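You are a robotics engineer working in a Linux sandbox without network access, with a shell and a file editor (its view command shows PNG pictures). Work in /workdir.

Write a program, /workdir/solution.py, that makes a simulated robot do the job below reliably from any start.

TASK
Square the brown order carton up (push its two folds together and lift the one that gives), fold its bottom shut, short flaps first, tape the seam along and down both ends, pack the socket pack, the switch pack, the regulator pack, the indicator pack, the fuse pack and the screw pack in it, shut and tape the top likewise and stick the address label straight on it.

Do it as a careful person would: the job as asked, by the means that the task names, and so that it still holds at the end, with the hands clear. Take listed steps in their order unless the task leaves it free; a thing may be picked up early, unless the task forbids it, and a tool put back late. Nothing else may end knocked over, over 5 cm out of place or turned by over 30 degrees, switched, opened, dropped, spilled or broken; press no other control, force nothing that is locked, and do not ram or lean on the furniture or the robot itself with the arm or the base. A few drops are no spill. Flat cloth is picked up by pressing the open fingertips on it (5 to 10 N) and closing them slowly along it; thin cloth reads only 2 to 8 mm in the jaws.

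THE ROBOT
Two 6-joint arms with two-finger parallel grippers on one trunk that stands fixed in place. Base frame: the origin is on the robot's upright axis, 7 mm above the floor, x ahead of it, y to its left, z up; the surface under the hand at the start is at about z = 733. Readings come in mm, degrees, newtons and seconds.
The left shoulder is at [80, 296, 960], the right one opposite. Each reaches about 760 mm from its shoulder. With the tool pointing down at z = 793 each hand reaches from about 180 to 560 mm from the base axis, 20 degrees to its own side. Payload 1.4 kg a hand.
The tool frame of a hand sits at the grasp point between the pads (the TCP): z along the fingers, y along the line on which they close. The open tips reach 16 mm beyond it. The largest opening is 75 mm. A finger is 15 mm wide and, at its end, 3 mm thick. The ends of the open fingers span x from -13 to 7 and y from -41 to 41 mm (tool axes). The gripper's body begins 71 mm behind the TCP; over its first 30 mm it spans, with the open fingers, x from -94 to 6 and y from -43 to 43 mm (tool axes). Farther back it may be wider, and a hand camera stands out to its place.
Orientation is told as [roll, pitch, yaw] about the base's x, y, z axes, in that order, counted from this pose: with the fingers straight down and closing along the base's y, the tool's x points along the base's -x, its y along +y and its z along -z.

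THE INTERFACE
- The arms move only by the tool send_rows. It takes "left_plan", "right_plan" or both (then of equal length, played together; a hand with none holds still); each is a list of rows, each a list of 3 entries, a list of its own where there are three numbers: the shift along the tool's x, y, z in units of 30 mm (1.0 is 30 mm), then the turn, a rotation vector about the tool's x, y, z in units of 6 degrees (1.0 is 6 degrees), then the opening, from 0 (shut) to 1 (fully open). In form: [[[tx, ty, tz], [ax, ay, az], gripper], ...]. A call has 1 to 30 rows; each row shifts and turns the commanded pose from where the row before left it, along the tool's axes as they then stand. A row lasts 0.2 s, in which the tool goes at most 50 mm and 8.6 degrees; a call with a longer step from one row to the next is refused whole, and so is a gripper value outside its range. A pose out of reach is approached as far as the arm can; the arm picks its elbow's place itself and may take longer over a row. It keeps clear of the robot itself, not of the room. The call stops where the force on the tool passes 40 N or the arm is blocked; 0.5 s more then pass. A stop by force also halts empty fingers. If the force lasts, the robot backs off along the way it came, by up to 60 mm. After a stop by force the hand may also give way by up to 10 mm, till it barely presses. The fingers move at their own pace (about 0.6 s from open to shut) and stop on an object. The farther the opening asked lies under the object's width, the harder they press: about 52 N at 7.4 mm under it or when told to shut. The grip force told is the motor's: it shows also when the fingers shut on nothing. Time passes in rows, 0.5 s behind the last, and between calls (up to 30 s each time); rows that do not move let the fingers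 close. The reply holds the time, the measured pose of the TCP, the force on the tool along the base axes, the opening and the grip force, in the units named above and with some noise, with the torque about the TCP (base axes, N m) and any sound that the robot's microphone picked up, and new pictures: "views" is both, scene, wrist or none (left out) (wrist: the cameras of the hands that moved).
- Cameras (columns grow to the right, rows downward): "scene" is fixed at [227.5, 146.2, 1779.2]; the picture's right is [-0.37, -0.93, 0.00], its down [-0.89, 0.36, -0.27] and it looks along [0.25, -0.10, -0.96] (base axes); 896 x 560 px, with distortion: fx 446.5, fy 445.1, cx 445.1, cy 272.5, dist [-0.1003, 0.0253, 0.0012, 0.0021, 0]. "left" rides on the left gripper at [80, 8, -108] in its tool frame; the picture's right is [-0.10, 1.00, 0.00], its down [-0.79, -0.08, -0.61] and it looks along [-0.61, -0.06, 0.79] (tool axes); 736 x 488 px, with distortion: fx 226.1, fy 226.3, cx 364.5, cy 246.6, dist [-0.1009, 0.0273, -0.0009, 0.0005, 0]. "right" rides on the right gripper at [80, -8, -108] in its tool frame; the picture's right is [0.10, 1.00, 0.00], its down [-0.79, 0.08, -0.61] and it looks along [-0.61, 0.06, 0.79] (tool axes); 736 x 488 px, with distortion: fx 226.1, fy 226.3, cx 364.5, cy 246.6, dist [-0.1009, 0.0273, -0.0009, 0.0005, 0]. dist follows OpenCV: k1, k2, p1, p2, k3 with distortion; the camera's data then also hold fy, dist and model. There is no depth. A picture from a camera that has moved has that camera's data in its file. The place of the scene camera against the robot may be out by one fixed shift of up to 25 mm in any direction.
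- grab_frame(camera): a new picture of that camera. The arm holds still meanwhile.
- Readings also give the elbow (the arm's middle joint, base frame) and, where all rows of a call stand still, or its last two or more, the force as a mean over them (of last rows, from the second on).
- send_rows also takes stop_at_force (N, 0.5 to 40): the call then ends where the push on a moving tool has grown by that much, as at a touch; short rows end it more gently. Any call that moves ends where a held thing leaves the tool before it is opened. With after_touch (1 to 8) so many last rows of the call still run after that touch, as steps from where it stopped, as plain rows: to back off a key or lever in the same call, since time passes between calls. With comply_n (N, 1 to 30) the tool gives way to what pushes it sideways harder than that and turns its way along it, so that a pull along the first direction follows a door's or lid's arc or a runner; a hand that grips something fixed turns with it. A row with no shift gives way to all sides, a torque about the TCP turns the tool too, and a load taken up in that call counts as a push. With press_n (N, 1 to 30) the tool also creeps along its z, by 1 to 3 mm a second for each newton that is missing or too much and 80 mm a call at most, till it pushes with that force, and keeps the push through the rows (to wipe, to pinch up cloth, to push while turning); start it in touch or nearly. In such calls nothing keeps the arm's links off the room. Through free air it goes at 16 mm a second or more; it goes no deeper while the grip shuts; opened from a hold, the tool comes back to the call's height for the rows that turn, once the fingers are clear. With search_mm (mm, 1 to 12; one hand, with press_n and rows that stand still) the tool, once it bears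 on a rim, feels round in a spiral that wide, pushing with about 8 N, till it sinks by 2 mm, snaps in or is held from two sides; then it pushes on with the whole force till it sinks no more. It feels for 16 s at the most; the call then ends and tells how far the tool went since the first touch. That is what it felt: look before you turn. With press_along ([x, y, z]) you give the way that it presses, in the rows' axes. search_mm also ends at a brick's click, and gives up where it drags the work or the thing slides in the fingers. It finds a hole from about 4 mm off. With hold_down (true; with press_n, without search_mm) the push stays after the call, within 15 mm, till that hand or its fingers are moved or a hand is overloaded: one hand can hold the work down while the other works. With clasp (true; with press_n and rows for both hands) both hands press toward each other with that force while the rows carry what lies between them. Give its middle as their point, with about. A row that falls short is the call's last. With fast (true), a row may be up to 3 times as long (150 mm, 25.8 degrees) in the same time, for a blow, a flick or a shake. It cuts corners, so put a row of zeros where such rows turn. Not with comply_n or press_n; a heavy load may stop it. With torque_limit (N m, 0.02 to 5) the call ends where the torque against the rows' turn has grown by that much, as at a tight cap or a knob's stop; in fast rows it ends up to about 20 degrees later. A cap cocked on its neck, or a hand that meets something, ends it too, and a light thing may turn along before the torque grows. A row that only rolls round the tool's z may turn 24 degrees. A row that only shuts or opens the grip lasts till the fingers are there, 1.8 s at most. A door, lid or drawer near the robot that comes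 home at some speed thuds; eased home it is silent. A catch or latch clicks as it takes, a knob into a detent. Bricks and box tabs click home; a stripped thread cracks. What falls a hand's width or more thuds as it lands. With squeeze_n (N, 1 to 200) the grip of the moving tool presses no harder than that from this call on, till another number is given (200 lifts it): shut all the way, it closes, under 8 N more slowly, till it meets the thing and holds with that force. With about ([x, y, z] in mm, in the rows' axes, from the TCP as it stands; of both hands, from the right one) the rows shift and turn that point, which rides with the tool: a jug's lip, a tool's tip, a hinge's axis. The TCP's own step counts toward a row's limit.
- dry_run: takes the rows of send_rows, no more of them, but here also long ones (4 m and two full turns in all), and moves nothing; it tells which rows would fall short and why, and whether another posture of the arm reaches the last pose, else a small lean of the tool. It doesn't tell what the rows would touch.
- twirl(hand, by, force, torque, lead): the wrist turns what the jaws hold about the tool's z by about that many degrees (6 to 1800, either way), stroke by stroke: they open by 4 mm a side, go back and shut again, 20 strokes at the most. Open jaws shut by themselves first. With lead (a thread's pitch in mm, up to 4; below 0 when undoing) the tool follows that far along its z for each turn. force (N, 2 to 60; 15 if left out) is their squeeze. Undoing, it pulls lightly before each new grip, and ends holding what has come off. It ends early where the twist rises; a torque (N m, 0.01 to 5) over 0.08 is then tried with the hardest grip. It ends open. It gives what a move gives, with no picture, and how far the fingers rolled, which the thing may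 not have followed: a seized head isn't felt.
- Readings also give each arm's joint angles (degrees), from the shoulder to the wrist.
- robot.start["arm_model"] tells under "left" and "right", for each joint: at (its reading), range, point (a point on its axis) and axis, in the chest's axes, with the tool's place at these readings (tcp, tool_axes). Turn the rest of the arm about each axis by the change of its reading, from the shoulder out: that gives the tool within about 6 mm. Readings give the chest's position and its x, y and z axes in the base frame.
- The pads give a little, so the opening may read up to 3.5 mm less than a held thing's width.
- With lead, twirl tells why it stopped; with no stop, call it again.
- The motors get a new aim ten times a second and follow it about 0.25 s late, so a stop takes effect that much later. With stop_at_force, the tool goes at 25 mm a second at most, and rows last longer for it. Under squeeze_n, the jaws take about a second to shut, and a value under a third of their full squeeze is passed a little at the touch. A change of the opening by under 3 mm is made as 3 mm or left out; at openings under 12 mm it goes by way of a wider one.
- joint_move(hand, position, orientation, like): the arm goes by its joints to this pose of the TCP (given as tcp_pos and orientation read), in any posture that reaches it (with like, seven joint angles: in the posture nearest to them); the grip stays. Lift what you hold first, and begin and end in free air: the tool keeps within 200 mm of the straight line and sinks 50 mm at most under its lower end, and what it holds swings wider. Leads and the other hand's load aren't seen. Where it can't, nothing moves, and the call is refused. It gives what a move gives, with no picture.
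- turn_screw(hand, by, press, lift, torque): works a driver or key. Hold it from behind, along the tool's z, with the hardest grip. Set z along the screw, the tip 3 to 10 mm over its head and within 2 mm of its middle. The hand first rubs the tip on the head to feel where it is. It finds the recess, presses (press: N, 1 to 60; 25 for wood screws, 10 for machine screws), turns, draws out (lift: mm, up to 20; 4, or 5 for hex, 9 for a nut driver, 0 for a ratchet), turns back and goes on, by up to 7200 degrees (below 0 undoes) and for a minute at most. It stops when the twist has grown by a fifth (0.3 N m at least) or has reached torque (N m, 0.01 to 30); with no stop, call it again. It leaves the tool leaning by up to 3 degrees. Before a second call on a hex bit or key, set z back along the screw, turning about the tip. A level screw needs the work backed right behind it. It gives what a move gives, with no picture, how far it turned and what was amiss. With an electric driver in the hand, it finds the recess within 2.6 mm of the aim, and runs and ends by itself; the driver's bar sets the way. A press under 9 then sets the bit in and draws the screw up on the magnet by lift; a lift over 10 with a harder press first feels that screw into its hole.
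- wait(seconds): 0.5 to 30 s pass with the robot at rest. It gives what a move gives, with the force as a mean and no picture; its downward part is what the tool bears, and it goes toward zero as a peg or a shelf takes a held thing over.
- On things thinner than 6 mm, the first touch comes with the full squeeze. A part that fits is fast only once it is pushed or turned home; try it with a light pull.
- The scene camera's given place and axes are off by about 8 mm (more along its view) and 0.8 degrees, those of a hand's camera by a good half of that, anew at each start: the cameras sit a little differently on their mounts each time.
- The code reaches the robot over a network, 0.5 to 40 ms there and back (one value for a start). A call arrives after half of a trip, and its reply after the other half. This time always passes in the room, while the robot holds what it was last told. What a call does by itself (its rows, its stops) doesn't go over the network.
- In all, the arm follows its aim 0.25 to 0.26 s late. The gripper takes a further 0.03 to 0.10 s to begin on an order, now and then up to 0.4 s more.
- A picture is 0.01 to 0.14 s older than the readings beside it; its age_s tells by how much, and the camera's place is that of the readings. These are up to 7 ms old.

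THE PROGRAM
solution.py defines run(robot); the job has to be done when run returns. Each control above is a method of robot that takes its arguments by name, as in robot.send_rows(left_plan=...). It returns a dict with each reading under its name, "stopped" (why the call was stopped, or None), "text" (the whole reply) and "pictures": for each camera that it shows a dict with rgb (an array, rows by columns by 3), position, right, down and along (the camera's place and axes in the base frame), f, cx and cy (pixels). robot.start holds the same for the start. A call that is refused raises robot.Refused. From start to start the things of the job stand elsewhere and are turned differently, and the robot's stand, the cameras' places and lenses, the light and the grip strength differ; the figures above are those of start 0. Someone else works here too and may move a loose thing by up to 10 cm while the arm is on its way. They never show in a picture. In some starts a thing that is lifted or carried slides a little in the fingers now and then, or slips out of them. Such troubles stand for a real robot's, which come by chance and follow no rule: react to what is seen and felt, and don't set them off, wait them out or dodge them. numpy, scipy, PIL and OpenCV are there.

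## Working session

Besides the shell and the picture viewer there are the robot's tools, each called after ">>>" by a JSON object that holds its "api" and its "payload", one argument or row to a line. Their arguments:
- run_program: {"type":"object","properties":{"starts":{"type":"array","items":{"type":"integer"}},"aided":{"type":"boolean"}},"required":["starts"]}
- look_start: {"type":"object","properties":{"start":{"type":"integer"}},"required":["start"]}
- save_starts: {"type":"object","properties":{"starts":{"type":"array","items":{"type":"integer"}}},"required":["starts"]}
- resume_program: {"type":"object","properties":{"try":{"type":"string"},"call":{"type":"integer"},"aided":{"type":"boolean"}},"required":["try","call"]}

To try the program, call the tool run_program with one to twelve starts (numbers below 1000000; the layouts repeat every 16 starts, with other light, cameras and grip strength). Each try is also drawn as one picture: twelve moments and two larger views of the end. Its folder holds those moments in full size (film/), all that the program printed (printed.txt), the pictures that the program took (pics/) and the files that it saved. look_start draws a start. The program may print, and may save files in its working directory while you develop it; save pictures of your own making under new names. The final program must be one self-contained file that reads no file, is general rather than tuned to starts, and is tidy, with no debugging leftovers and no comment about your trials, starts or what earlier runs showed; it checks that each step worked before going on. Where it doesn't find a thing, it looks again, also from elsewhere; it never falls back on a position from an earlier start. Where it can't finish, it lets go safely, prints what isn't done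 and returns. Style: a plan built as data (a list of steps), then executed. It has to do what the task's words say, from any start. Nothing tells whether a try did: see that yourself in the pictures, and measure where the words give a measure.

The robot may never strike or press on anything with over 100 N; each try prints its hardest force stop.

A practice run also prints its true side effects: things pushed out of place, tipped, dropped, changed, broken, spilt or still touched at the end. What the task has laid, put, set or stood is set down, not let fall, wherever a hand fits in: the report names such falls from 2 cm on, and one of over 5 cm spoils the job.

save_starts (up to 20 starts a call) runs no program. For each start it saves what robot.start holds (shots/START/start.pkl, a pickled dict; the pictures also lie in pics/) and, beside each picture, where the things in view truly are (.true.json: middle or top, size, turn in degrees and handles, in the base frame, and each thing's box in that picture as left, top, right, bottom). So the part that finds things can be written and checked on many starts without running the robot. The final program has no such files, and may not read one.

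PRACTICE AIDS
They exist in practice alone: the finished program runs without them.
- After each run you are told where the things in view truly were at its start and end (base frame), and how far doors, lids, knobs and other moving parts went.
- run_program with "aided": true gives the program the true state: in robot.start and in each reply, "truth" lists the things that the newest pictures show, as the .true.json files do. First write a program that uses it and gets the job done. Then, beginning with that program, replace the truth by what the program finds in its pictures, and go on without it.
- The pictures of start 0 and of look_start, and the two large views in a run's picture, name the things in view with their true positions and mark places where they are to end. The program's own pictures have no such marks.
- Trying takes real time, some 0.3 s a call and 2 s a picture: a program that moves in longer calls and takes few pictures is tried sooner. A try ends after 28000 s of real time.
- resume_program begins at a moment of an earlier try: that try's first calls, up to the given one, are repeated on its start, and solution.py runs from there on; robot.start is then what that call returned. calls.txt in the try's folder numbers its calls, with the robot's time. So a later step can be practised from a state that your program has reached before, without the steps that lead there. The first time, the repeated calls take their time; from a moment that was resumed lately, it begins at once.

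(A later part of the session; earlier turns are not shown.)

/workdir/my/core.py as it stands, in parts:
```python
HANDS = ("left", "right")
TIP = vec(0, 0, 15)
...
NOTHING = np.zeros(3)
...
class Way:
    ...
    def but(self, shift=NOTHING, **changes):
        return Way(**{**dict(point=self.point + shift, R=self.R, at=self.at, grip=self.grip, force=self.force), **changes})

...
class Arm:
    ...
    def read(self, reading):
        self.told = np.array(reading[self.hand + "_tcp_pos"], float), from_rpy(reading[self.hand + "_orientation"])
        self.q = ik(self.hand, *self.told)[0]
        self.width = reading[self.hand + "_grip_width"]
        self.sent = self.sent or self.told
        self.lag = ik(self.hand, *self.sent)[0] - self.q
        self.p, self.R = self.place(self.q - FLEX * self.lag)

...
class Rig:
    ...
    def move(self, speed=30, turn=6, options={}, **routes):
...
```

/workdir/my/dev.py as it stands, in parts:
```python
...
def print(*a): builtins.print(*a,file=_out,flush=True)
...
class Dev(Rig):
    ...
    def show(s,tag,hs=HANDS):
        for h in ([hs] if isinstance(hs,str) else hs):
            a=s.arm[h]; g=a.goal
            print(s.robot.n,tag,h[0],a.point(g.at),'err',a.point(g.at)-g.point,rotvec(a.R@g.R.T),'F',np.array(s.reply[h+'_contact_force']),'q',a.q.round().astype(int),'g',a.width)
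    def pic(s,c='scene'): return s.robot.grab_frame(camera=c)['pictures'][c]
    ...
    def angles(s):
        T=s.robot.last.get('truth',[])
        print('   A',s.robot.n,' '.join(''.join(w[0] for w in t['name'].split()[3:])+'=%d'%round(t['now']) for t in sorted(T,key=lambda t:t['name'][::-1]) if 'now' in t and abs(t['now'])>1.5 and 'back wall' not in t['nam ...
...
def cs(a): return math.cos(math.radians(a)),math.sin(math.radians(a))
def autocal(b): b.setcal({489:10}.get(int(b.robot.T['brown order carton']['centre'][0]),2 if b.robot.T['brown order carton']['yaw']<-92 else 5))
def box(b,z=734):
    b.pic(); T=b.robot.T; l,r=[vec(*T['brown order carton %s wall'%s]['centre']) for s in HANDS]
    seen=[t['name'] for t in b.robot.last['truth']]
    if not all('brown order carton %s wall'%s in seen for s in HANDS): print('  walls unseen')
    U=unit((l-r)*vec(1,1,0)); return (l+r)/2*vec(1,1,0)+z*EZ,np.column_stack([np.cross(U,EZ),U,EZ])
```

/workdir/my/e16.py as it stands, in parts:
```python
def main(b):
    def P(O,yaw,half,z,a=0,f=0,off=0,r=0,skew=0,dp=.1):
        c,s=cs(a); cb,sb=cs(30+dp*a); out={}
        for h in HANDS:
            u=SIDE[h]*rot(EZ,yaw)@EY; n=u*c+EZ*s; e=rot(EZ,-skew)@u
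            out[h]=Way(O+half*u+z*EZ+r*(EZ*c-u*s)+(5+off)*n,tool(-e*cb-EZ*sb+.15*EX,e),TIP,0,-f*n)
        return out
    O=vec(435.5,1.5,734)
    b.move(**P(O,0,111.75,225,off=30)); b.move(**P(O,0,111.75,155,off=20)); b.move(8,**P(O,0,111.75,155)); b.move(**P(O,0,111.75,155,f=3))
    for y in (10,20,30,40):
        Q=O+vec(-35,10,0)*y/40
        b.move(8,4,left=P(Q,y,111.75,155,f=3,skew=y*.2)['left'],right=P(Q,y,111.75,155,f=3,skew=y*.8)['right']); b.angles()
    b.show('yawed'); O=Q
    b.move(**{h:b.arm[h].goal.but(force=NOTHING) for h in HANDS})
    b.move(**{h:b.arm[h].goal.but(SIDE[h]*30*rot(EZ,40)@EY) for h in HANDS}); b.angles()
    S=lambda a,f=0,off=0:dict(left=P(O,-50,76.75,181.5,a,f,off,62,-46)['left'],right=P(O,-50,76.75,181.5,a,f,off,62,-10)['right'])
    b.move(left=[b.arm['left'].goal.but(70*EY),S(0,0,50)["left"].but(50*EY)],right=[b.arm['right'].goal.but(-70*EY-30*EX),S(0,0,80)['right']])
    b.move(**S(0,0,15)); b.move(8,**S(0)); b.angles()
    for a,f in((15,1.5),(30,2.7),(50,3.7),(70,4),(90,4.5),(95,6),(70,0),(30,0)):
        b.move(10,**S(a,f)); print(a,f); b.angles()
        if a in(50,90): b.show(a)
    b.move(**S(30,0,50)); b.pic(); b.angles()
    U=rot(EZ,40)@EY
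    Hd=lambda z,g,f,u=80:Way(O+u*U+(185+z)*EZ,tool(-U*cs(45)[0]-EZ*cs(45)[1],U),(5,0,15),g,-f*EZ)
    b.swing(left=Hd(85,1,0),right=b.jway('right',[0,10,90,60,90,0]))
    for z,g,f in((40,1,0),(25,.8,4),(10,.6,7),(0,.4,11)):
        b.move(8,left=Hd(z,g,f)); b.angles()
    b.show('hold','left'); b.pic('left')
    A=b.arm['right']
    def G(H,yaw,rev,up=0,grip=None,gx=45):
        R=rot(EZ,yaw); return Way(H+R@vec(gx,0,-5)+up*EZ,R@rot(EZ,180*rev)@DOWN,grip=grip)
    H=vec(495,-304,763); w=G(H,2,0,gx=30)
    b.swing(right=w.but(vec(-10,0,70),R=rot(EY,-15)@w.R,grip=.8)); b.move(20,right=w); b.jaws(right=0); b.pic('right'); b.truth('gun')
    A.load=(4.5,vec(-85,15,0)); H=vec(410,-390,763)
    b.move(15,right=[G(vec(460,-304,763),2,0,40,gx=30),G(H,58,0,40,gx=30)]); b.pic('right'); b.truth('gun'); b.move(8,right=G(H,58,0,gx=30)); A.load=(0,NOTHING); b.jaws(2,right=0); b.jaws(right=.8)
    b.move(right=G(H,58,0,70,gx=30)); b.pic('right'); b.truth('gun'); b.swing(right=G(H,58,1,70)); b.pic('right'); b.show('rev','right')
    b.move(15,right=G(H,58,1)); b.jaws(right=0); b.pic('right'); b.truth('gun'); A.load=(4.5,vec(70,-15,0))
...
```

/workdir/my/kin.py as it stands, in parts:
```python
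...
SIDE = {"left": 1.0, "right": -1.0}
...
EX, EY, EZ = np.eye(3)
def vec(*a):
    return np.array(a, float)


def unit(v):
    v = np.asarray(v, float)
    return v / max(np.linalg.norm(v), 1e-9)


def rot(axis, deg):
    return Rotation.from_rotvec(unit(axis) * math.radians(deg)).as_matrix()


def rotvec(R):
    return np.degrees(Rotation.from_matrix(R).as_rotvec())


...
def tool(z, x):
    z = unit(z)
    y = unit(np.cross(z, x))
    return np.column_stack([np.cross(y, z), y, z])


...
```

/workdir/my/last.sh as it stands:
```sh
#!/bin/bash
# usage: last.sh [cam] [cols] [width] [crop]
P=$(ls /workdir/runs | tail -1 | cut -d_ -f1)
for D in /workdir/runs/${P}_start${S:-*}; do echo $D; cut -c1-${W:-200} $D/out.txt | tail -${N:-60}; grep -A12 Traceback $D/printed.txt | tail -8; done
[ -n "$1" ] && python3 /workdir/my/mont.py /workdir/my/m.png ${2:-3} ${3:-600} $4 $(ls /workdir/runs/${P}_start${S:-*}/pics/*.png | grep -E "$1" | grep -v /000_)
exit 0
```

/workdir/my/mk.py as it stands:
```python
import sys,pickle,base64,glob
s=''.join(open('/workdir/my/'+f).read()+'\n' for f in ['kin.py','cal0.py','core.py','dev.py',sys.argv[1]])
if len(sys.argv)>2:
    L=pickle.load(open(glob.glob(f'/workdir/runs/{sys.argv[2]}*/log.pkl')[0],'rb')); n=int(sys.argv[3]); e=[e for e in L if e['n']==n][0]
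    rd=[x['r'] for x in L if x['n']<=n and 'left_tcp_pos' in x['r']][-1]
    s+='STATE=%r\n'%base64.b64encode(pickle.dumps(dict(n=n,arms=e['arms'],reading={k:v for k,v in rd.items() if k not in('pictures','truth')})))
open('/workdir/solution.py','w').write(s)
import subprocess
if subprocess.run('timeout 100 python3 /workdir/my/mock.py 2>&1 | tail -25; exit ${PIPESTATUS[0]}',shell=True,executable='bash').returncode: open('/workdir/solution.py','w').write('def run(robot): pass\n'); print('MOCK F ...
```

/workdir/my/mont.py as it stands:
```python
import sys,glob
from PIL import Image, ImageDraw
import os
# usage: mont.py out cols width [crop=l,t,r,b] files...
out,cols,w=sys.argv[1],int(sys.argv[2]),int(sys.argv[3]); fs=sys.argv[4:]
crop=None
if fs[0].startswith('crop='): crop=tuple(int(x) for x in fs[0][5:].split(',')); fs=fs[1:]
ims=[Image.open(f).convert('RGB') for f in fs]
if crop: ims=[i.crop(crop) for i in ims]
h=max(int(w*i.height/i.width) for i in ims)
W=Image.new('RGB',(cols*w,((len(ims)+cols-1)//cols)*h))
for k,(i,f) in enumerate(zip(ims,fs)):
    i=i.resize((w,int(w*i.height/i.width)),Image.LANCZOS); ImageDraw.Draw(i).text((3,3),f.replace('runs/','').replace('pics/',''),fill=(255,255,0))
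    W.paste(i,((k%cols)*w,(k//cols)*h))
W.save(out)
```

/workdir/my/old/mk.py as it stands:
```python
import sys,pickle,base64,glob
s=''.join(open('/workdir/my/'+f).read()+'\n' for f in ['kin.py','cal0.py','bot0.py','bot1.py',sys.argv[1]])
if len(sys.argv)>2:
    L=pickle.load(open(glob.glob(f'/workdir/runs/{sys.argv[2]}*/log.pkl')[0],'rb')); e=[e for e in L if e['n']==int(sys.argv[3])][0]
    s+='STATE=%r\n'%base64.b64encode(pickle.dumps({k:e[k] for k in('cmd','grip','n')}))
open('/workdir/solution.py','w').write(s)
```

```bash
cd /workdir/my; ./last.sh 'left|right' 4 400
```

```text
/workdir/runs/036_start10
   A 74 lw=90 rw=90 lbf=79 rbf=79 [([364.0, -2.0, 863.0], -84.0, 90)]
   A 75 lw=90 rw=90 lbf=79 rbf=79 [([373.0, -7.0, 863.0], -74.0, 90)]
   A 76 lw=90 rw=90 lbf=79 rbf=79 [([390.0, -2.0, 863.0], -63.0, 90)]
   A 77 lw=87 rw=87 lbf=79 rbf=79 [([394.0, 30.0, 863.0], -56.0, 90)]
77 yawed l [330.7  93.8 903. ] err [ 5.3 -7.2 14. ] [-1.7 -2.5 -0.5] F [ 2.6 -0.1 -1.1] q [ 32 -19 163 -29  74 -24] g 0.0
77 yawed r [462.2 -68.8 887.7] err [-13.4   9.2  -1.3] [0.8 1.6 1.6] F [-1.4  0.   0.6] q [ 13  32  96  34  30 -85] g 0.0
   A 79 lw=87 rw=87 lbf=79 rbf=79 [([394.0, 31.0, 863.0], -56.0, 90)]
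   A 82 lw=87 rw=87 lbf=79 rbf=79 [([406.0, 41.0, 863.0], -64.0, 90)]
15 1.5
   A 83 lw=87 rw=87 lbf=79 rbf=79 [([406.0, 41.0, 863.0], -64.0, 90)]
30 2.7
   A 84 lw=87 rw=87 lbf=79 rbf=79 [([406.0, 41.0, 863.0], -64.0, 90)]
50 3.7
   A 85 lw=87 rw=87 lbf=79 rbf=79 [([397.0, 37.0, 863.0], -64.0, 86)]
85 50 l [406.9  32.2 941.2] err [-18.5  -0.2 -18. ] [ 1.1  5.5 -0.7] F [ 3.  -0.8  0. ] q [ 24  14 106  28  44 -61] g 0.0
85 50 r [371.9 -11.2 945.5] err [ -3.7  -1.8 -13.7] [-0.8  1.6  0.1] F [-0.7 -0.7 -0.1] q [ 42   0 128  -1  89 -16] g 0.0
70 4
   A 86 lw=87 rw=87 lbf=79 rbf=79 [([390.0, 34.0, 862.0], -64.0, 82)]
90 4.5
   A 87 lw=87 rw=87 lbf=85 rbf=79 [([386.0, 32.0, 862.0], -64.0, 80)]
87 90 l [400.9  30.4 900.4] err [-10.9   9.4 -20.1] [2.9 3.8 1. ] F [2.1 0.6 2.7] q [ 28  15 111  22  52 -58] g 0.0
87 90 r [371.4 -11.5 889.9] err [-17.9 -13.5 -30.6] [-4.1  5.   0. ] F [-3.8 -2.5  0.1] q [ 42   9 125   1  89 -15] g 0.0
95 6
   A 88 lw=87 rw=87 lbf=88 rbf=79 [([386.0, 32.0, 862.0], -64.0, 80)]
70 0
   A 89 lw=87 rw=87 lbf=79 rbf=79 [([381.0, 28.0, 863.0], -51.0, 90)]
30 0
   A 90 lw=87 rw=87 lbf=79 rbf=79 [([383.0, 57.0, 863.0], -60.0, 90)]
   A 92 lw=87 rw=87 lbf=79 rbf=79 [([390.0, 89.0, 863.0], -70.0, 90)]
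   A 94 lw=87 rw=87 lbf=79 rbf=79 [([349.0, 79.0, 863.0], -87.0, 90)]
   A 95 lw=87 rw=87 lbf=79 rbf=79 [([346.0, 78.0, 863.0], -87.0, 88)]
   A 96 lw=87 rw=87 lbf=79 rbf=79 fbf=-6 [([352.0, 75.0, 863.0], -87.0, 90)]
   A 97 lw=87 rw=87 lbf=79 rbf=79 fbf=-5 [([365.0, 74.0, 863.0], -76.0, 87)]
97 hold l [366.   76.7 938.5] err [16.9  3.9 19.5] [ 1.1 -5.2  1.4] F [-2.5  1.6 20.6] q [ 35  -8 130  11  83 -12] g 30.6
   T red tape gun centre [590.0, -279.0, 763.0] yaw 2.0 tilt 0 handles [[497.0, -300.0, 763.0]]
   T red tape gun centre [441.0, -298.0, 799.0] yaw 58.0 tilt 1 handles [[406.0, -387.0, 797.0]]
   T red tape gun centre [441.0, -299.0, 763.0] yaw 58.0 tilt 0 handles [[407.0, -388.0, 763.0]]
111 rev r [ 432.3 -352.5  824.8] err [-1.5 -0.7 -3.2] [-0.1  0.2  0.1] F [ 3.7 -1.  -0.9] q [-14  31 102  51  90 106] g 59.8
   T red tape gun centre [443.0, -300.0, 763.0] yaw 59.0 tilt 0 handles [[409.0, -389.0, 763.0]]
   T red tape gun centre [440.0, -299.0, 866.0] yaw 58.0 tilt 1 handles [[406.0, -388.0, 866.0]]
116 up r [ 430.4 -351.6  856.2] err [-3.5  0.2 -1.8] [-0.1  0.7  0.2] F [-1.  -0.3 -6.4] q [-13  28  99  58  90 106] g 21.8
```

```bash
cd /workdir/my; python3 - <<'E'
s=open('dev.py').read(); s=s[:s.index('def box(')]
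s+='''def box(b,z=734,sign=1):
    if 'brown order carton' not in b.robot.T: b.pic()
    t=b.robot.T['brown order carton']; B=rot(EZ,t['yaw']+90)
    if 'Mock' in str(b.robot.robot): return vec(395,0,734),rot(EZ,35)
    return vec(*t['centre'][:2],z)+sign*76.75*B[:,0],B
def aim(az,pitch,roll=0):
    e=vec(*cs(az),0); c,s=cs(pitch); return tool(e*c-EZ*s,-e*s-EZ*c)@rot(EZ,roll)
'''
open('dev.py','w').write(s)
s=open('e16.py').read()
a=s.index("    Hd=lambda")
s='''def main(b):
    def P(O,yaw,half,z,az,a=0,f=0,off=0,r=0,pitch=30):
        c,s=cs(a); out={}
        for h,k in zip(HANDS,az):
            u=SIDE[h]*rot(EZ,yaw)@EY; n=u*c+EZ*s
            out[h]=Way(O+half*u+z*EZ+r*(EZ*c-u*s)+(5+off)*n,aim(k,pitch),TIP,0,-f*n)
        return out
    O=vec(435.5,1.5,734)
    Y=lambda y,z=160,**k:P(O+vec(-40,0,0)*y/35,y,111.75,z,(-75,75+y*.3),pitch=12,**k)
    b.move(**Y(0,225,off=30)); b.move(**Y(0,off=20)); b.move(8,**Y(0)); b.move(**Y(0,f=3))
    for y in (10,20,35): b.move(8,4,**Y(y,f=3)); b.angles()
    b.show('yawed'); b.move(**Y(35)); b.move(**Y(35,off=25)); b.angles(); b.move(**Y(35,240,off=35)); b.angles()
    O,B=box(b); U=B[:,1]; yaw=rotvec(B)[2]; print(O,yaw)
    S=lambda a,f=0,off=0:P(O,yaw-90,76.75,181.5,(-93,45+a*.3),a,f,off,62,30+.1*a)
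    b.move(left=[S(0,0,30)['left'].but(150*U)],right=[S(0,0,40)['right'].but(-150*U)]); b.angles()
    b.move(**S(0,0,25)); b.angles(); b.move(8,**S(0)); b.angles()
    for a,f in((15,1.5),(30,2.7),(50,3.7),(70,4),(90,4.5),(95,6),(70,0),(30,0)):
        b.move(10,**S(a,f)); print(a,f); b.angles()
        if a in(50,90): b.show(a)
    b.move(**S(40,0,30)); b.pic(); b.angles(); O,B=box(b); U=B[:,1]
'''+s[a:]
open('e16.py','w').write(s)
E
python3 mk.py e16.py 030 69
```

```text
Traceback (most recent call last):
  File "/workdir/my/mock.py", line 39, in <module>
    try: G['run'](m)
         ~~~~~~~~^^^
  File "/workdir/solution.py", line 301, in run
    try: main(b)
         ~~~~^^^
  File "/workdir/solution.py", line 329, in main
    O,B=box(b); U=B[:,1]; yaw=rotvec(B)[2]; print(O,yaw)
        ~~~^^^
  File "/workdir/solution.py", line 311, in box
    t=b.robot.T['brown order carton']; B=rot(EZ,t['yaw']+90)
      ~~~~~~~~~^^^^^^^^^^^^^^^^^^^^^^
KeyError: 'brown order carton'
MOCK FAILED
```

```bash
cd /workdir/my; python3 - <<'E'
s=open('dev.py').read()
l="    if 'Mock' in str(b.robot.robot): return vec(395,0,734),rot(EZ,35)\n"
s=s.replace(l,'').replace("def box(b,z=734,sign=1):\n","def box(b,z=734,sign=1):\n"+l)
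open('dev.py','w').write(s)
E
python3 mk.py e16.py 030 69
```

```text
(no output)
```

>>> {"api": "resume_program", "payload": {
  "try": "030_start10",
  "call": 69,
  "aided": true
}}

```text
start 10: the program ran to its end; ended at 174 s after 47 calls; force stops 0; side effects: do gun is still touched; picture: runs/037_start10/film.png
truly, at the start (base frame, mm): brown order carton middle [489.0, 69.0, 736.0], turned -88.0 degrees; socket pack middle [602.0, 272.0, 756.0], turned 158.0 degrees; brown order carton inside top [442.0, 67.0, 813.0], turned -88.0 degrees; switch pack middle [410.0, 289.0, 756.0], turned -162.0 degrees; regulator pack middle [705.0, 265.0, 755.0], turned -99.0 degrees; indicator pack middle [496.0, 355.0, 748.0], turned 168.0 degrees; fuse pack middle [696.0, 123.0, 750.0], turned -18.0 degrees; screw pack middle [704.0, 338.0, 749.0], turned 59.0 degrees; address label middle [525.0, -463.0, 810.0], turned -125.0 degrees; brown order carton back bottom flap middle [404.0, -84.0, 745.0], turned to 0.0 degrees (shut 90.0, open 0.0); brown order carton front bottom flap middle [397.0, 65.0, 736.0], turned to 0.0 degrees (shut 90.0, open 0.0); brown order carton right bottom flap middle [409.0, -119.0, 739.0], turned to -0.0 degrees (shut 90.0, open 0.0); brown order carton left bottom flap middle [400.0, 101.0, 743.0], turned to 0.0 degrees (shut 90.0, open 0.0); brown order carton back wall middle [495.0, -81.0, 745.0], turned to 178.0 degrees (shut 90.0, open 0.0); brown order carton left wall middle [487.0, 104.0, 743.0], turned to 2.0 degrees (shut 90.0, open 0.0); brown order carton back top flap middle [586.0, -77.0, 745.0], turned to 0.0 degrees (shut 90.0, open 0.0)
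truly, at the end (base frame, mm): brown order carton middle [326.0, -84.0, 863.0], turned -5.0 degrees; socket pack middle [602.0, 272.0, 756.0], turned 158.0 degrees; switch pack middle [410.0, 289.0, 756.0], turned -162.0 degrees; regulator pack middle [705.0, 265.0, 755.0], turned -99.0 degrees; indicator pack middle [496.0, 355.0, 748.0], turned 168.0 degrees; fuse pack middle [696.0, 123.0, 750.0], turned -18.0 degrees; screw pack middle [704.0, 338.0, 749.0], turned 59.0 degrees; address label middle [525.0, -463.0, 810.0], turned -125.0 degrees; brown order carton back wall middle [343.0, 69.0, 863.0], turned to 91.7 degrees (shut 90.0, open 0.0); red tape gun middle [443.0, -297.0, 866.0], turned 58.0 degrees; brown order carton back bottom flap middle [343.0, 65.0, 955.0], turned to 5.5 degrees (shut 90.0, open 0.0); brown order carton back top flap middle [343.0, 68.0, 772.0], turned to 0.2 degrees (shut 90.0, open 0.0); brown order carton left bottom flap middle [260.0, -2.0, 920.0], turned to 78.9 degrees (shut 90.0, open 0.0); brown order carton left wall middle [223.0, 2.0, 863.0], turned to 88.3 degrees (shut 90.0, open 0.0); brown order carton right bottom flap middle [409.0, -13.0, 920.0], turned to 79.1 degrees (shut 90.0, open 0.0); brown order carton left top flap middle [223.0, 2.0, 776.0], turned to -0.0 degrees (shut 90.0, open 0.0)
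truly, parts that move: brown order carton back bottom flap turns from 90 (shut) to 0 (open) degrees: 0 at the start, 0 to 17.1 on the way, 5.5 at the end; brown order carton front bottom flap turns from 90 (shut) to 0 (open) degrees: 0 at the start, 0 to 12.6 on the way, 1.4 at the end; brown order carton right bottom flap turns from 90 (shut) to 0 (open) degrees: -0 at the start, -0 to 80.7 on the way, 79.1 at the end; brown order carton left bottom flap turns from 90 (shut) to 0 (open) degrees: 0 at the start, 0 to 80.1 on the way, 78.9 at the end; brown order carton back wall turns from 90 (shut) to 0 (open) degrees: 178 at the start, 90.1 to 178 on the way, 91.7 at the end; brown order carton left wall turns from 90 (shut) to 0 (open) degrees: 2 at the start, 2 to 89.9 on the way, 88.3 at the end; brown order carton back top flap turns from 90 (shut) to 0 (open) degrees: 0 at the start, 0 to 0.2 on the way, 0.2 at the end; brown order carton right wall turns from 90 (shut) to 0 (open) degrees: 89.9 at the start, 87.4 to 89.9 on the way, 88.3 at the end
```

```bash
cd /workdir/my; ./last.sh 'left|right' 4 400 | grep -v gun
```

```text
/workdir/runs/037_start10
   A 74 lw=87 rw=87 lbf=79 rbf=79 [([347.0, -6.0, 863.0], -81.0, 90)]
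   A 75 lw=87 rw=87 lbf=79 rbf=79 [([338.0, -18.0, 863.0], -71.0, 90)]
   A 76 lw=87 rw=87 lbf=79 rbf=79 [([331.0, -38.0, 864.0], -55.0, 90)]
76 yawed l [329.   97.7 893.2] err [ 0.5  0.5 -0.8] [ 0.1 -0.1  0.1] F [-0.7  2.8 -2. ] q [ 11   4 161 -49  29 -23] g 0.0
76 yawed r [461.9 -93.8 894.1] err [-0.5  0.3  0.1] [ 0.1 -0.1 -0.3] F [-0.2 -3.9  0.3] q [  6  32 110  -1  15 -50] g 0.0
   A 78 lw=87 rw=87 lbf=79 rbf=79 [([331.0, -40.0, 863.0], -55.0, 90)]
   A 79 lw=87 rw=87 lbf=79 rbf=79 [([331.0, -40.0, 863.0], -55.0, 90)]
[393.9   4.  734. ] 35.0
   A 80 lw=87 rw=87 lbf=79 rbf=79 [([331.0, -40.0, 863.0], -55.0, 90)]
   A 81 lw=87 rw=87 lbf=79 rbf=79 [([331.0, -40.0, 863.0], -55.0, 90)]
   A 82 lw=87 rw=87 lbf=79 rbf=79 [([331.0, -40.0, 863.0], -55.0, 90)]
15 1.5
   A 83 lw=89 rw=89 bbf=8 lbf=79 rbf=79 fbf=8 [([334.0, -40.0, 863.0], -56.0, 90)]
30 2.7
   A 84 lw=90 rw=90 bbf=15 lbf=79 rbf=80 fbf=11 [([337.0, -38.0, 863.0], -57.0, 90)]
50 3.7
   A 85 lw=90 rw=90 bbf=15 lbf=79 rbf=80 fbf=5 [([341.0, -36.0, 863.0], -61.0, 90)]
85 50 l [464.8  36.8 972.8] err [44.3 14.1 13.6] [ 0.4 -9.4  3.8] F [8.1 5.5 5.8] q [ 21  20  92  34  44 -58] g 0.0
85 50 r [327.5 -28.2 923.2] err [-39.7 -13.6 -36. ] [-4.1  9.8  1.4] F [-9.4 -5.5  2. ] q [ 35   1 125  15  66 -17] g 0.0
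70 4
   A 86 lw=90 rw=90 bbf=16 lbf=79 rbf=80 fbf=11 ftf=-4 [([346.0, -33.0, 863.0], -61.0, 90)]
90 4.5
   A 87 lw=90 rw=90 bbf=16 lbf=80 rbf=80 fbf=12 ftf=-10 [([352.0, -29.0, 863.0], -61.0, 90)]
87 90 l [483.7  37.8 956.4] err [77.8 25.3 35.9] [  0.5 -15.7   7.5] F [ 6.3  9.1 11. ] q [ 23  20  97  24  52 -55] g 0.0
87 90 r [337.7 -18.8 913.5] err [-44.1 -14.3  -7. ] [-1.9  9.8  1.2] F [-10.7 -10.4  13.5] q [ 32  10 116  22  56 -29] g 0.0
95 6
   A 88 lw=90 rw=90 bbf=17 lbf=80 rbf=80 fbf=13 ftf=-12 [([355.0, -28.0, 862.0], -61.0, 90)]
70 0
   A 89 lw=90 bbf=17 lbf=80 rbf=81 fbf=12 ftf=-2 [([345.0, -27.0, 863.0], -62.0, 89)]
30 0
   A 90 lw=89 rw=89 bbf=10 lbf=79 rbf=79 fbf=4 [([336.0, -10.0, 863.0], -65.0, 83)]
   A 92 lw=89 rw=89 bbf=9 lbf=79 rbf=79 fbf=5 [([338.0, -11.0, 863.0], -61.0, 82)]
   A 94 lw=88 rw=88 bbf=6 lbf=79 rbf=79 [([326.0, -84.0, 863.0], -5.0, 90)]
   A 95 lw=88 rw=88 bbf=6 lbf=79 rbf=79 [([326.0, -84.0, 863.0], -5.0, 90)]
   A 96 lw=88 rw=88 bbf=6 lbf=79 rbf=79 [([326.0, -84.0, 863.0], -5.0, 90)]
   A 97 lw=88 bbf=6 lbf=79 rbf=79 [([326.0, -84.0, 863.0], -5.0, 90)]
97 hold l [322.  124.9 869.1] err [-44.3  28.7 -49.9] [ 8.  11.5  1.4] F [-1.9  1.3  0.9] q [ 26  -1 131  24  69 -26] g 29.9
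111 rev r [ 432.1 -352.6  825.3] err [-1.7 -0.7 -2.7] [-0.3  0.1  0.2] F [ 3.3  0.6 -0.7] q [-14  31 102  51  90 106] g 59.8
116 up r [ 430.4 -352.6  856.4] err [-3.5 -0.8 -1.6] [-0.3  0.7  0.1] F [-0.7  0.1 -5.4] q [-13  28  99  58  90 106] g 21.8
```

```bash
cd /workdir/my; python3 - <<'E'
s=open('e16.py').read()
a=s.index("    A=b.arm['right']")
s='''def main(b):
    O,B=vec(393.9,4,734),rot(EZ,35); V,U,_=B.T
    def F(side,a,uA,zA,press=7,f=0,lift=0,off=0,back=0):
        c,s=cs(a); out={}; v=side*V; n=v*c+EZ*s
        for h,az in zip(HANDS,(-60,105)):
            u=SIDE[h]*U
            Bt=O+76.75*v+181.5*EZ+58*(EZ*c-v*s)+(4+off)*n+(uA-3+back)*u+lift*EZ
            A=O+((Bt-O)@v-46+6*s)*v+(uA+back)*u+(zA+lift)*EZ
            y=unit(Bt-A); R=aim(az,30); y*=np.sign(y@R[:,1]); z=unit(R[:,2]-y*(y@R[:,2])); R=np.column_stack([np.cross(y,z),y,z])
            M=(A+Bt)/2; P=A+.2*(Bt-A)
            out[h]=Way(P,R,vec(4,0,15)+R.T@(P-M),min(1,(np.linalg.norm(Bt-A)-3)/75),-press*EZ-f*n/2)
        return out
    for side,uA,zA in((1,97,180),(-1,88,185)):
        b.move(**F(side,0,uA,zA,0,0,14,14,50)); b.move(10,**F(side,0,uA,zA,0,0,14,14)); b.angles(); b.move(10,**F(side,0,uA,zA,0,0,0,14)); b.move(**F(side,0,uA,zA,7,0,0,14)); b.angles(); b.pic('left')
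        for a,f in((15,1.5),(30,2.7),(50,3.7),(70,4),(90,5)):
            b.move(10,**F(side,a,uA,zA,7,f)); b.angles()
            if a in(50,90): b.show(a)
        if side>0:
            b.move(**F(side,90,uA,zA,0)); b.move(10,**F(side,90,uA,zA,0,0,8,0,40)); b.angles()
    Hd=lambda z,g,f,u=85:Way(O+u*U+(185+z)*EZ,aim(-55,40),(5,0,15),g,-f*EZ)
    b.move(left=Hd(0,.45,12)); A=b.arm['right']; b.move(right=[A.goal.but(force=NOTHING),A.goal.but(EZ*40-U*50,force=NOTHING)]); b.angles(); b.pic('left')
'''+s[a:]
open('e17.py','w').write(s)
E
python3 mk.py e17.py 037 79
```

```text
  !limit right [   8.   54.   50.   83.   20. -154.] [525. -83. 940.]
  !limit right [   9.   50.   56.   78.   20. -150.] [521. -76. 940.]
  !limit right [  13.   42.   73.   57.   21. -138.] [497. -42. 933.]
  !limit right [  13.   44.   74.   56.   22. -137.] [497. -42. 926.]
  !limit right [  11.   39.   85.   58.   27. -141.] [474. -58. 926.]
  !limit right [  11.   37.   87.   61.   29. -142.] [463. -65. 925.]
  !limit right [  11.   37.   86.   63.   30. -142.] [460. -67. 926.]
  !limit right [  12.   40.   82.   71.   35. -140.] [449. -75. 923.]
  !limit right [  15.   75.   14.  121.   44. -135.] [438. -83. 915.]
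  !limit right [  15.   73.   13.  126.   38. -134.] [438. -83. 915.]
  !limit right [  10.   73.   13.  130.   40. -141.] [ 461. -115.  923.]
  !limit right [   4.   85.   13.  168.   33. -124.] [ 425. -142.  944.]
  !limit right [   5.   84.   13.  167.   33. -124.] [ 420. -135.  944.]
  !limit right [   9.   85.   13.  165.   28. -122.] [ 397. -101.  937.]
  !limit right [   9.   86.   13.  162.   29. -123.] [ 397. -101.  930.]
  !limit right [  10.   87.   13.  156.   29. -123.] [402. -97. 930.]
  !limit right [  11.   87.   13.  154.   27. -123.] [424. -81. 930.]
  !limit right [  12.   86.   13.  151.   28. -123.] [433. -75. 929.]
  !limit right [  13.   84.   13.  143.   32. -122.] [443. -68. 927.]
  !limit right [  14.   80.   13.  133.   37. -122.] [451. -63. 923.]
```

```bash
cd /workdir/my; python3 - <<'E'
s=open('e17.py').read()
s=s.replace("(-60,105)","(-50,88) if side>0 else (-65,98)").replace("-46+6*s)*v","-40)*v").replace("y=unit(Bt-A); R=aim(az,30);","R=aim(az,27); Bt=Bt-u*((Bt-A)@R[:,2])/(u@R[:,2]); y=unit(Bt-A);").replace("+58*(EZ","+55*(EZ")
open('e17.py','w').write(s)
E
python3 mk.py e17.py 037 79
```

```text
  !limit right [  10.   37.   80.   45.   29. -133.] [529. -79. 939.]
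  !limit right [  11.   35.   82.   43.   29. -131.] [524. -73. 939.]
  !limit right [  16.   31.   91.   30.   31. -122.] [500. -38. 932.]
  !limit right [  16.   33.   93.   29.   33. -122.] [500. -38. 925.]
  !limit right [  14.   28.  102.   33.   35. -123.] [477. -55. 925.]
  !limit right [  14.   27.  103.   34.   35. -121.] [472. -59. 925.]
```

```bash
cd /workdir/my; sed -i 's/(-50,88)/(-50,80+a*.1)/; s/14,14,50/14,14,40/' e17.py; python3 mk.py e17.py 037 79
```

```text
(no output)
```

>>> {"api": "resume_program", "payload": {
  "try": "037_start10",
  "call": 79,
  "aided": true
}}

```text
start 10: the program ran to its end; ended at 164 s after 27 calls; force stops 1, the hardest at 40 N; side effects: do carton left bottom is still touched; do carton right bottom is still touched; picture: runs/038_start10/film.png
truly, at the start (base frame, mm): brown order carton middle [489.0, 69.0, 736.0], turned -88.0 degrees; socket pack middle [602.0, 272.0, 756.0], turned 158.0 degrees; brown order carton inside top [442.0, 67.0, 813.0], turned -88.0 degrees; switch pack middle [410.0, 289.0, 756.0], turned -162.0 degrees; regulator pack middle [705.0, 265.0, 755.0], turned -99.0 degrees; indicator pack middle [496.0, 355.0, 748.0], turned 168.0 degrees; fuse pack middle [696.0, 123.0, 750.0], turned -18.0 degrees; screw pack middle [704.0, 338.0, 749.0], turned 59.0 degrees; address label middle [525.0, -463.0, 810.0], turned -125.0 degrees; brown order carton back bottom flap middle [404.0, -84.0, 745.0], turned to 0.0 degrees (shut 90.0, open 0.0); brown order carton front bottom flap middle [397.0, 65.0, 736.0], turned to 0.0 degrees (shut 90.0, open 0.0); brown order carton right bottom flap middle [409.0, -119.0, 739.0], turned to -0.0 degrees (shut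 90.0, open 0.0); brown order carton left bottom flap middle [400.0, 101.0, 743.0], turned to 0.0 degrees (shut 90.0, open 0.0); brown order carton back wall middle [495.0, -81.0, 745.0], turned to 178.0 degrees (shut 90.0, open 0.0); brown order carton left wall middle [487.0, 104.0, 743.0], turned to 2.0 degrees (shut 90.0, open 0.0); brown order carton back top flap middle [586.0, -77.0, 745.0], turned to 0.0 degrees (shut 90.0, open 0.0)
truly, at the end (base frame, mm): brown order carton middle [284.0, 48.0, 896.0], turned -56.0 degrees; socket pack middle [602.0, 272.0, 756.0], turned 158.0 degrees; brown order carton inside top [331.0, 113.0, 936.0], turned -56.0 degrees; switch pack middle [410.0, 289.0, 756.0], turned -162.0 degrees; regulator pack middle [705.0, 265.0, 755.0], turned -99.0 degrees; indicator pack middle [496.0, 355.0, 748.0], turned 168.0 degrees; fuse pack middle [696.0, 123.0, 750.0], turned -18.0 degrees; screw pack middle [704.0, 338.0, 749.0], turned 59.0 degrees; address label middle [525.0, -463.0, 810.0], turned -125.0 degrees; brown order carton left bottom flap middle [301.0, 157.0, 877.0], turned to 124.1 degrees (shut 90.0, open 0.0); brown order carton left wall middle [296.0, 166.0, 836.0], turned to 87.5 degrees (shut 90.0, open 0.0); red tape gun middle [588.0, -283.0, 763.0], turned 2.0 degrees; brown order carton front bottom flap middle [253.0, 89.0, 972.0], turned to -1.4 degrees (shut 90.0, open 0.0); brown order carton back wall middle [413.0, 131.0, 901.0], turned to 92.5 degrees (shut 90.0, open 0.0); brown order carton front top flap middle [313.0, 6.0, 820.0], turned to -1.3 degrees (shut 90.0, open 0.0); brown order carton left top flap middle [326.0, 124.0, 766.0], turned to 5.4 degrees (shut 90.0, open 0.0)
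truly, parts that move: brown order carton back bottom flap turns from 90 (shut) to 0 (open) degrees: 0 at the start, -1.3 to 0.4 on the way, -1.2 at the end; brown order carton front bottom flap turns from 90 (shut) to 0 (open) degrees: 0 at the start, -5.9 to 0.1 on the way, -1.4 at the end; brown order carton right bottom flap turns from 90 (shut) to 0 (open) degrees: -0 at the start, -0 to 119.2 on the way, 81.1 at the end; brown order carton left bottom flap turns from 90 (shut) to 0 (open) degrees: 0 at the start, 0 to 143 on the way, 124.1 at the end; brown order carton back wall turns from 90 (shut) to 0 (open) degrees: 178 at the start, 90.1 to 178 on the way, 92.5 at the end; brown order carton left wall turns from 90 (shut) to 0 (open) degrees: 2 at the start, 2 to 89.9 on the way, 87.5 at the end; brown order carton back top flap turns from 90 (shut) to 0 (open) degrees: 0 at the start, 0 to 0 on the way, 0 at the end; brown order carton right wall turns from 90 (shut) to 0 (open) degrees: 89.9 at the start, 87.2 to 89.9 on the way, 87.3 at the end
```

```bash
cd /workdir/my; ./last.sh 'left' 3 500 | grep -v gun
```

```text
/workdir/runs/038_start10
   A 81 lw=87 rw=87 lbf=79 rbf=79 [([343.0, -43.0, 865.0], -57.0, 91)]
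   A 83 lw=87 rw=87 lbf=79 rbf=80 [([341.0, -44.0, 863.0], -53.0, 90)]
   A 85 lw=88 rw=88 lbf=79 rbf=80 [([317.0, -58.0, 863.0], -52.0, 90)]
   A 86 lw=87 rw=87 lbf=79 rbf=80 [([308.0, -65.0, 863.0], -52.0, 90)]
   A 87 lw=88 rw=88 lbf=79 rbf=80 [([297.0, -73.0, 863.0], -52.0, 90)]
87 50 l [325.4 104.8 882.1] err [-19.1  21.1 -39.8] [5.7 7.1 1.8] F [0.2 3.7 5.6] q [ 36 -18 156 -12  80 -54] g 56.3
87 50 r [480.  -88.8 921.2] err [ 25.4 -15.1  -0.8] [-3.8 -4.9 -3.4] F [ 4.3 -1.9  6.2] q [  13   21  107   21   37 -109] g 53.9
   A 88 lw=88 rw=88 lbf=79 rbf=80 [([291.0, -76.0, 863.0], -52.0, 90)]
   A 89 lw=87 rw=87 lbf=79 rbf=79 [([265.0, -63.0, 863.0], -53.0, 90)]
89 90 l [290.2 107.3 853.8] err [-39.6  29.6 -61.3] [ 8.9 12.2  0.9] F [ 0.1 -0.3  0.2] q [ 32 -16 157  -9  76 -16] g 37.6
89 90 r [ 430.5 -104.7  869.6] err [-13.6 -19.2 -45.5] [-7.8  5.1 -1.7] F [-3.8 -0.1 -0.3] q [ 11  32  96  41  35 -76] g 45.8
   A 91 lw=87 rw=87 lbf=79 rbf=79 [([316.0, -81.0, 863.0], -49.0, 90)]
   A 93 lw=87 rw=87 lbf=79 rbf=79 [([304.0, -77.0, 863.0], -53.0, 90)]
   A 95 lw=88 rw=88 lbf=109 rbf=100 fbf=-4 [([301.0, -77.0, 863.0], -54.0, 89)]
   A 97 lw=87 rw=87 lbf=110 rbf=111 fbf=-3 [([313.0, -62.0, 863.0], -56.0, 90)]
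   A 98 lw=87 rw=87 lbf=110 rbf=112 fbf=-3 [([321.0, -56.0, 863.0], -56.0, 91)]
   A 99 lw=87 rw=87 lbf=111 rbf=113 fbf=-6 [([332.0, -46.0, 863.0], -57.0, 90)]
99 50 l [330.7  66.8 921.5] err [-9.7 -4.6 -4.5] [-0.6  1.5 -1.5] F [-3.  -3.9  7.3] q [ 22  -8 145 -11  51  24] g 50.6
99 50 r [430.1 -68.9 909.7] err [ -5.3  -4.4 -16.3] [-3.8  2.  -0.9] F [-0.7  1.5  4.2] q [ 14  36  81  57  30 -43] g 63.1
   A 100 lw=88 rw=88 lbf=113 rbf=115 fbf=-6 [([337.0, -40.0, 863.0], -58.0, 90)]
   A 101 lw=88 rw=88 lbf=116 rbf=119 fbf=-3 [([336.0, -40.0, 863.0], -58.0, 90)]
101 90 l [333.8  75.6 914.9] err [-17.2  -7.5  -4.2] [-1.4  3.1 -2.4] F [ 0.1 -2.7  8.7] q [ 25 -12 149 -11  52 -19] g 38.3
101 90 r [443.9 -63.5 897.3] err [ -6.5  -4.7 -21.8] [-4.1  2.1 -0.4] F [1.3 1.9 6. ] q [ 15  35  86  54  30 -78] g 40.9
   A 103 lw=87 rw=87 lbf=143 rbf=81 ltf=6 [([297.0, 6.0, 881.0], -65.0, 88)]
  >> 106 ['stopped in row 4 (right hand): the force on the tool passed its limit at 40 N (the readings are from after the stop); the commanded pose is now the measured one']
HALT
```

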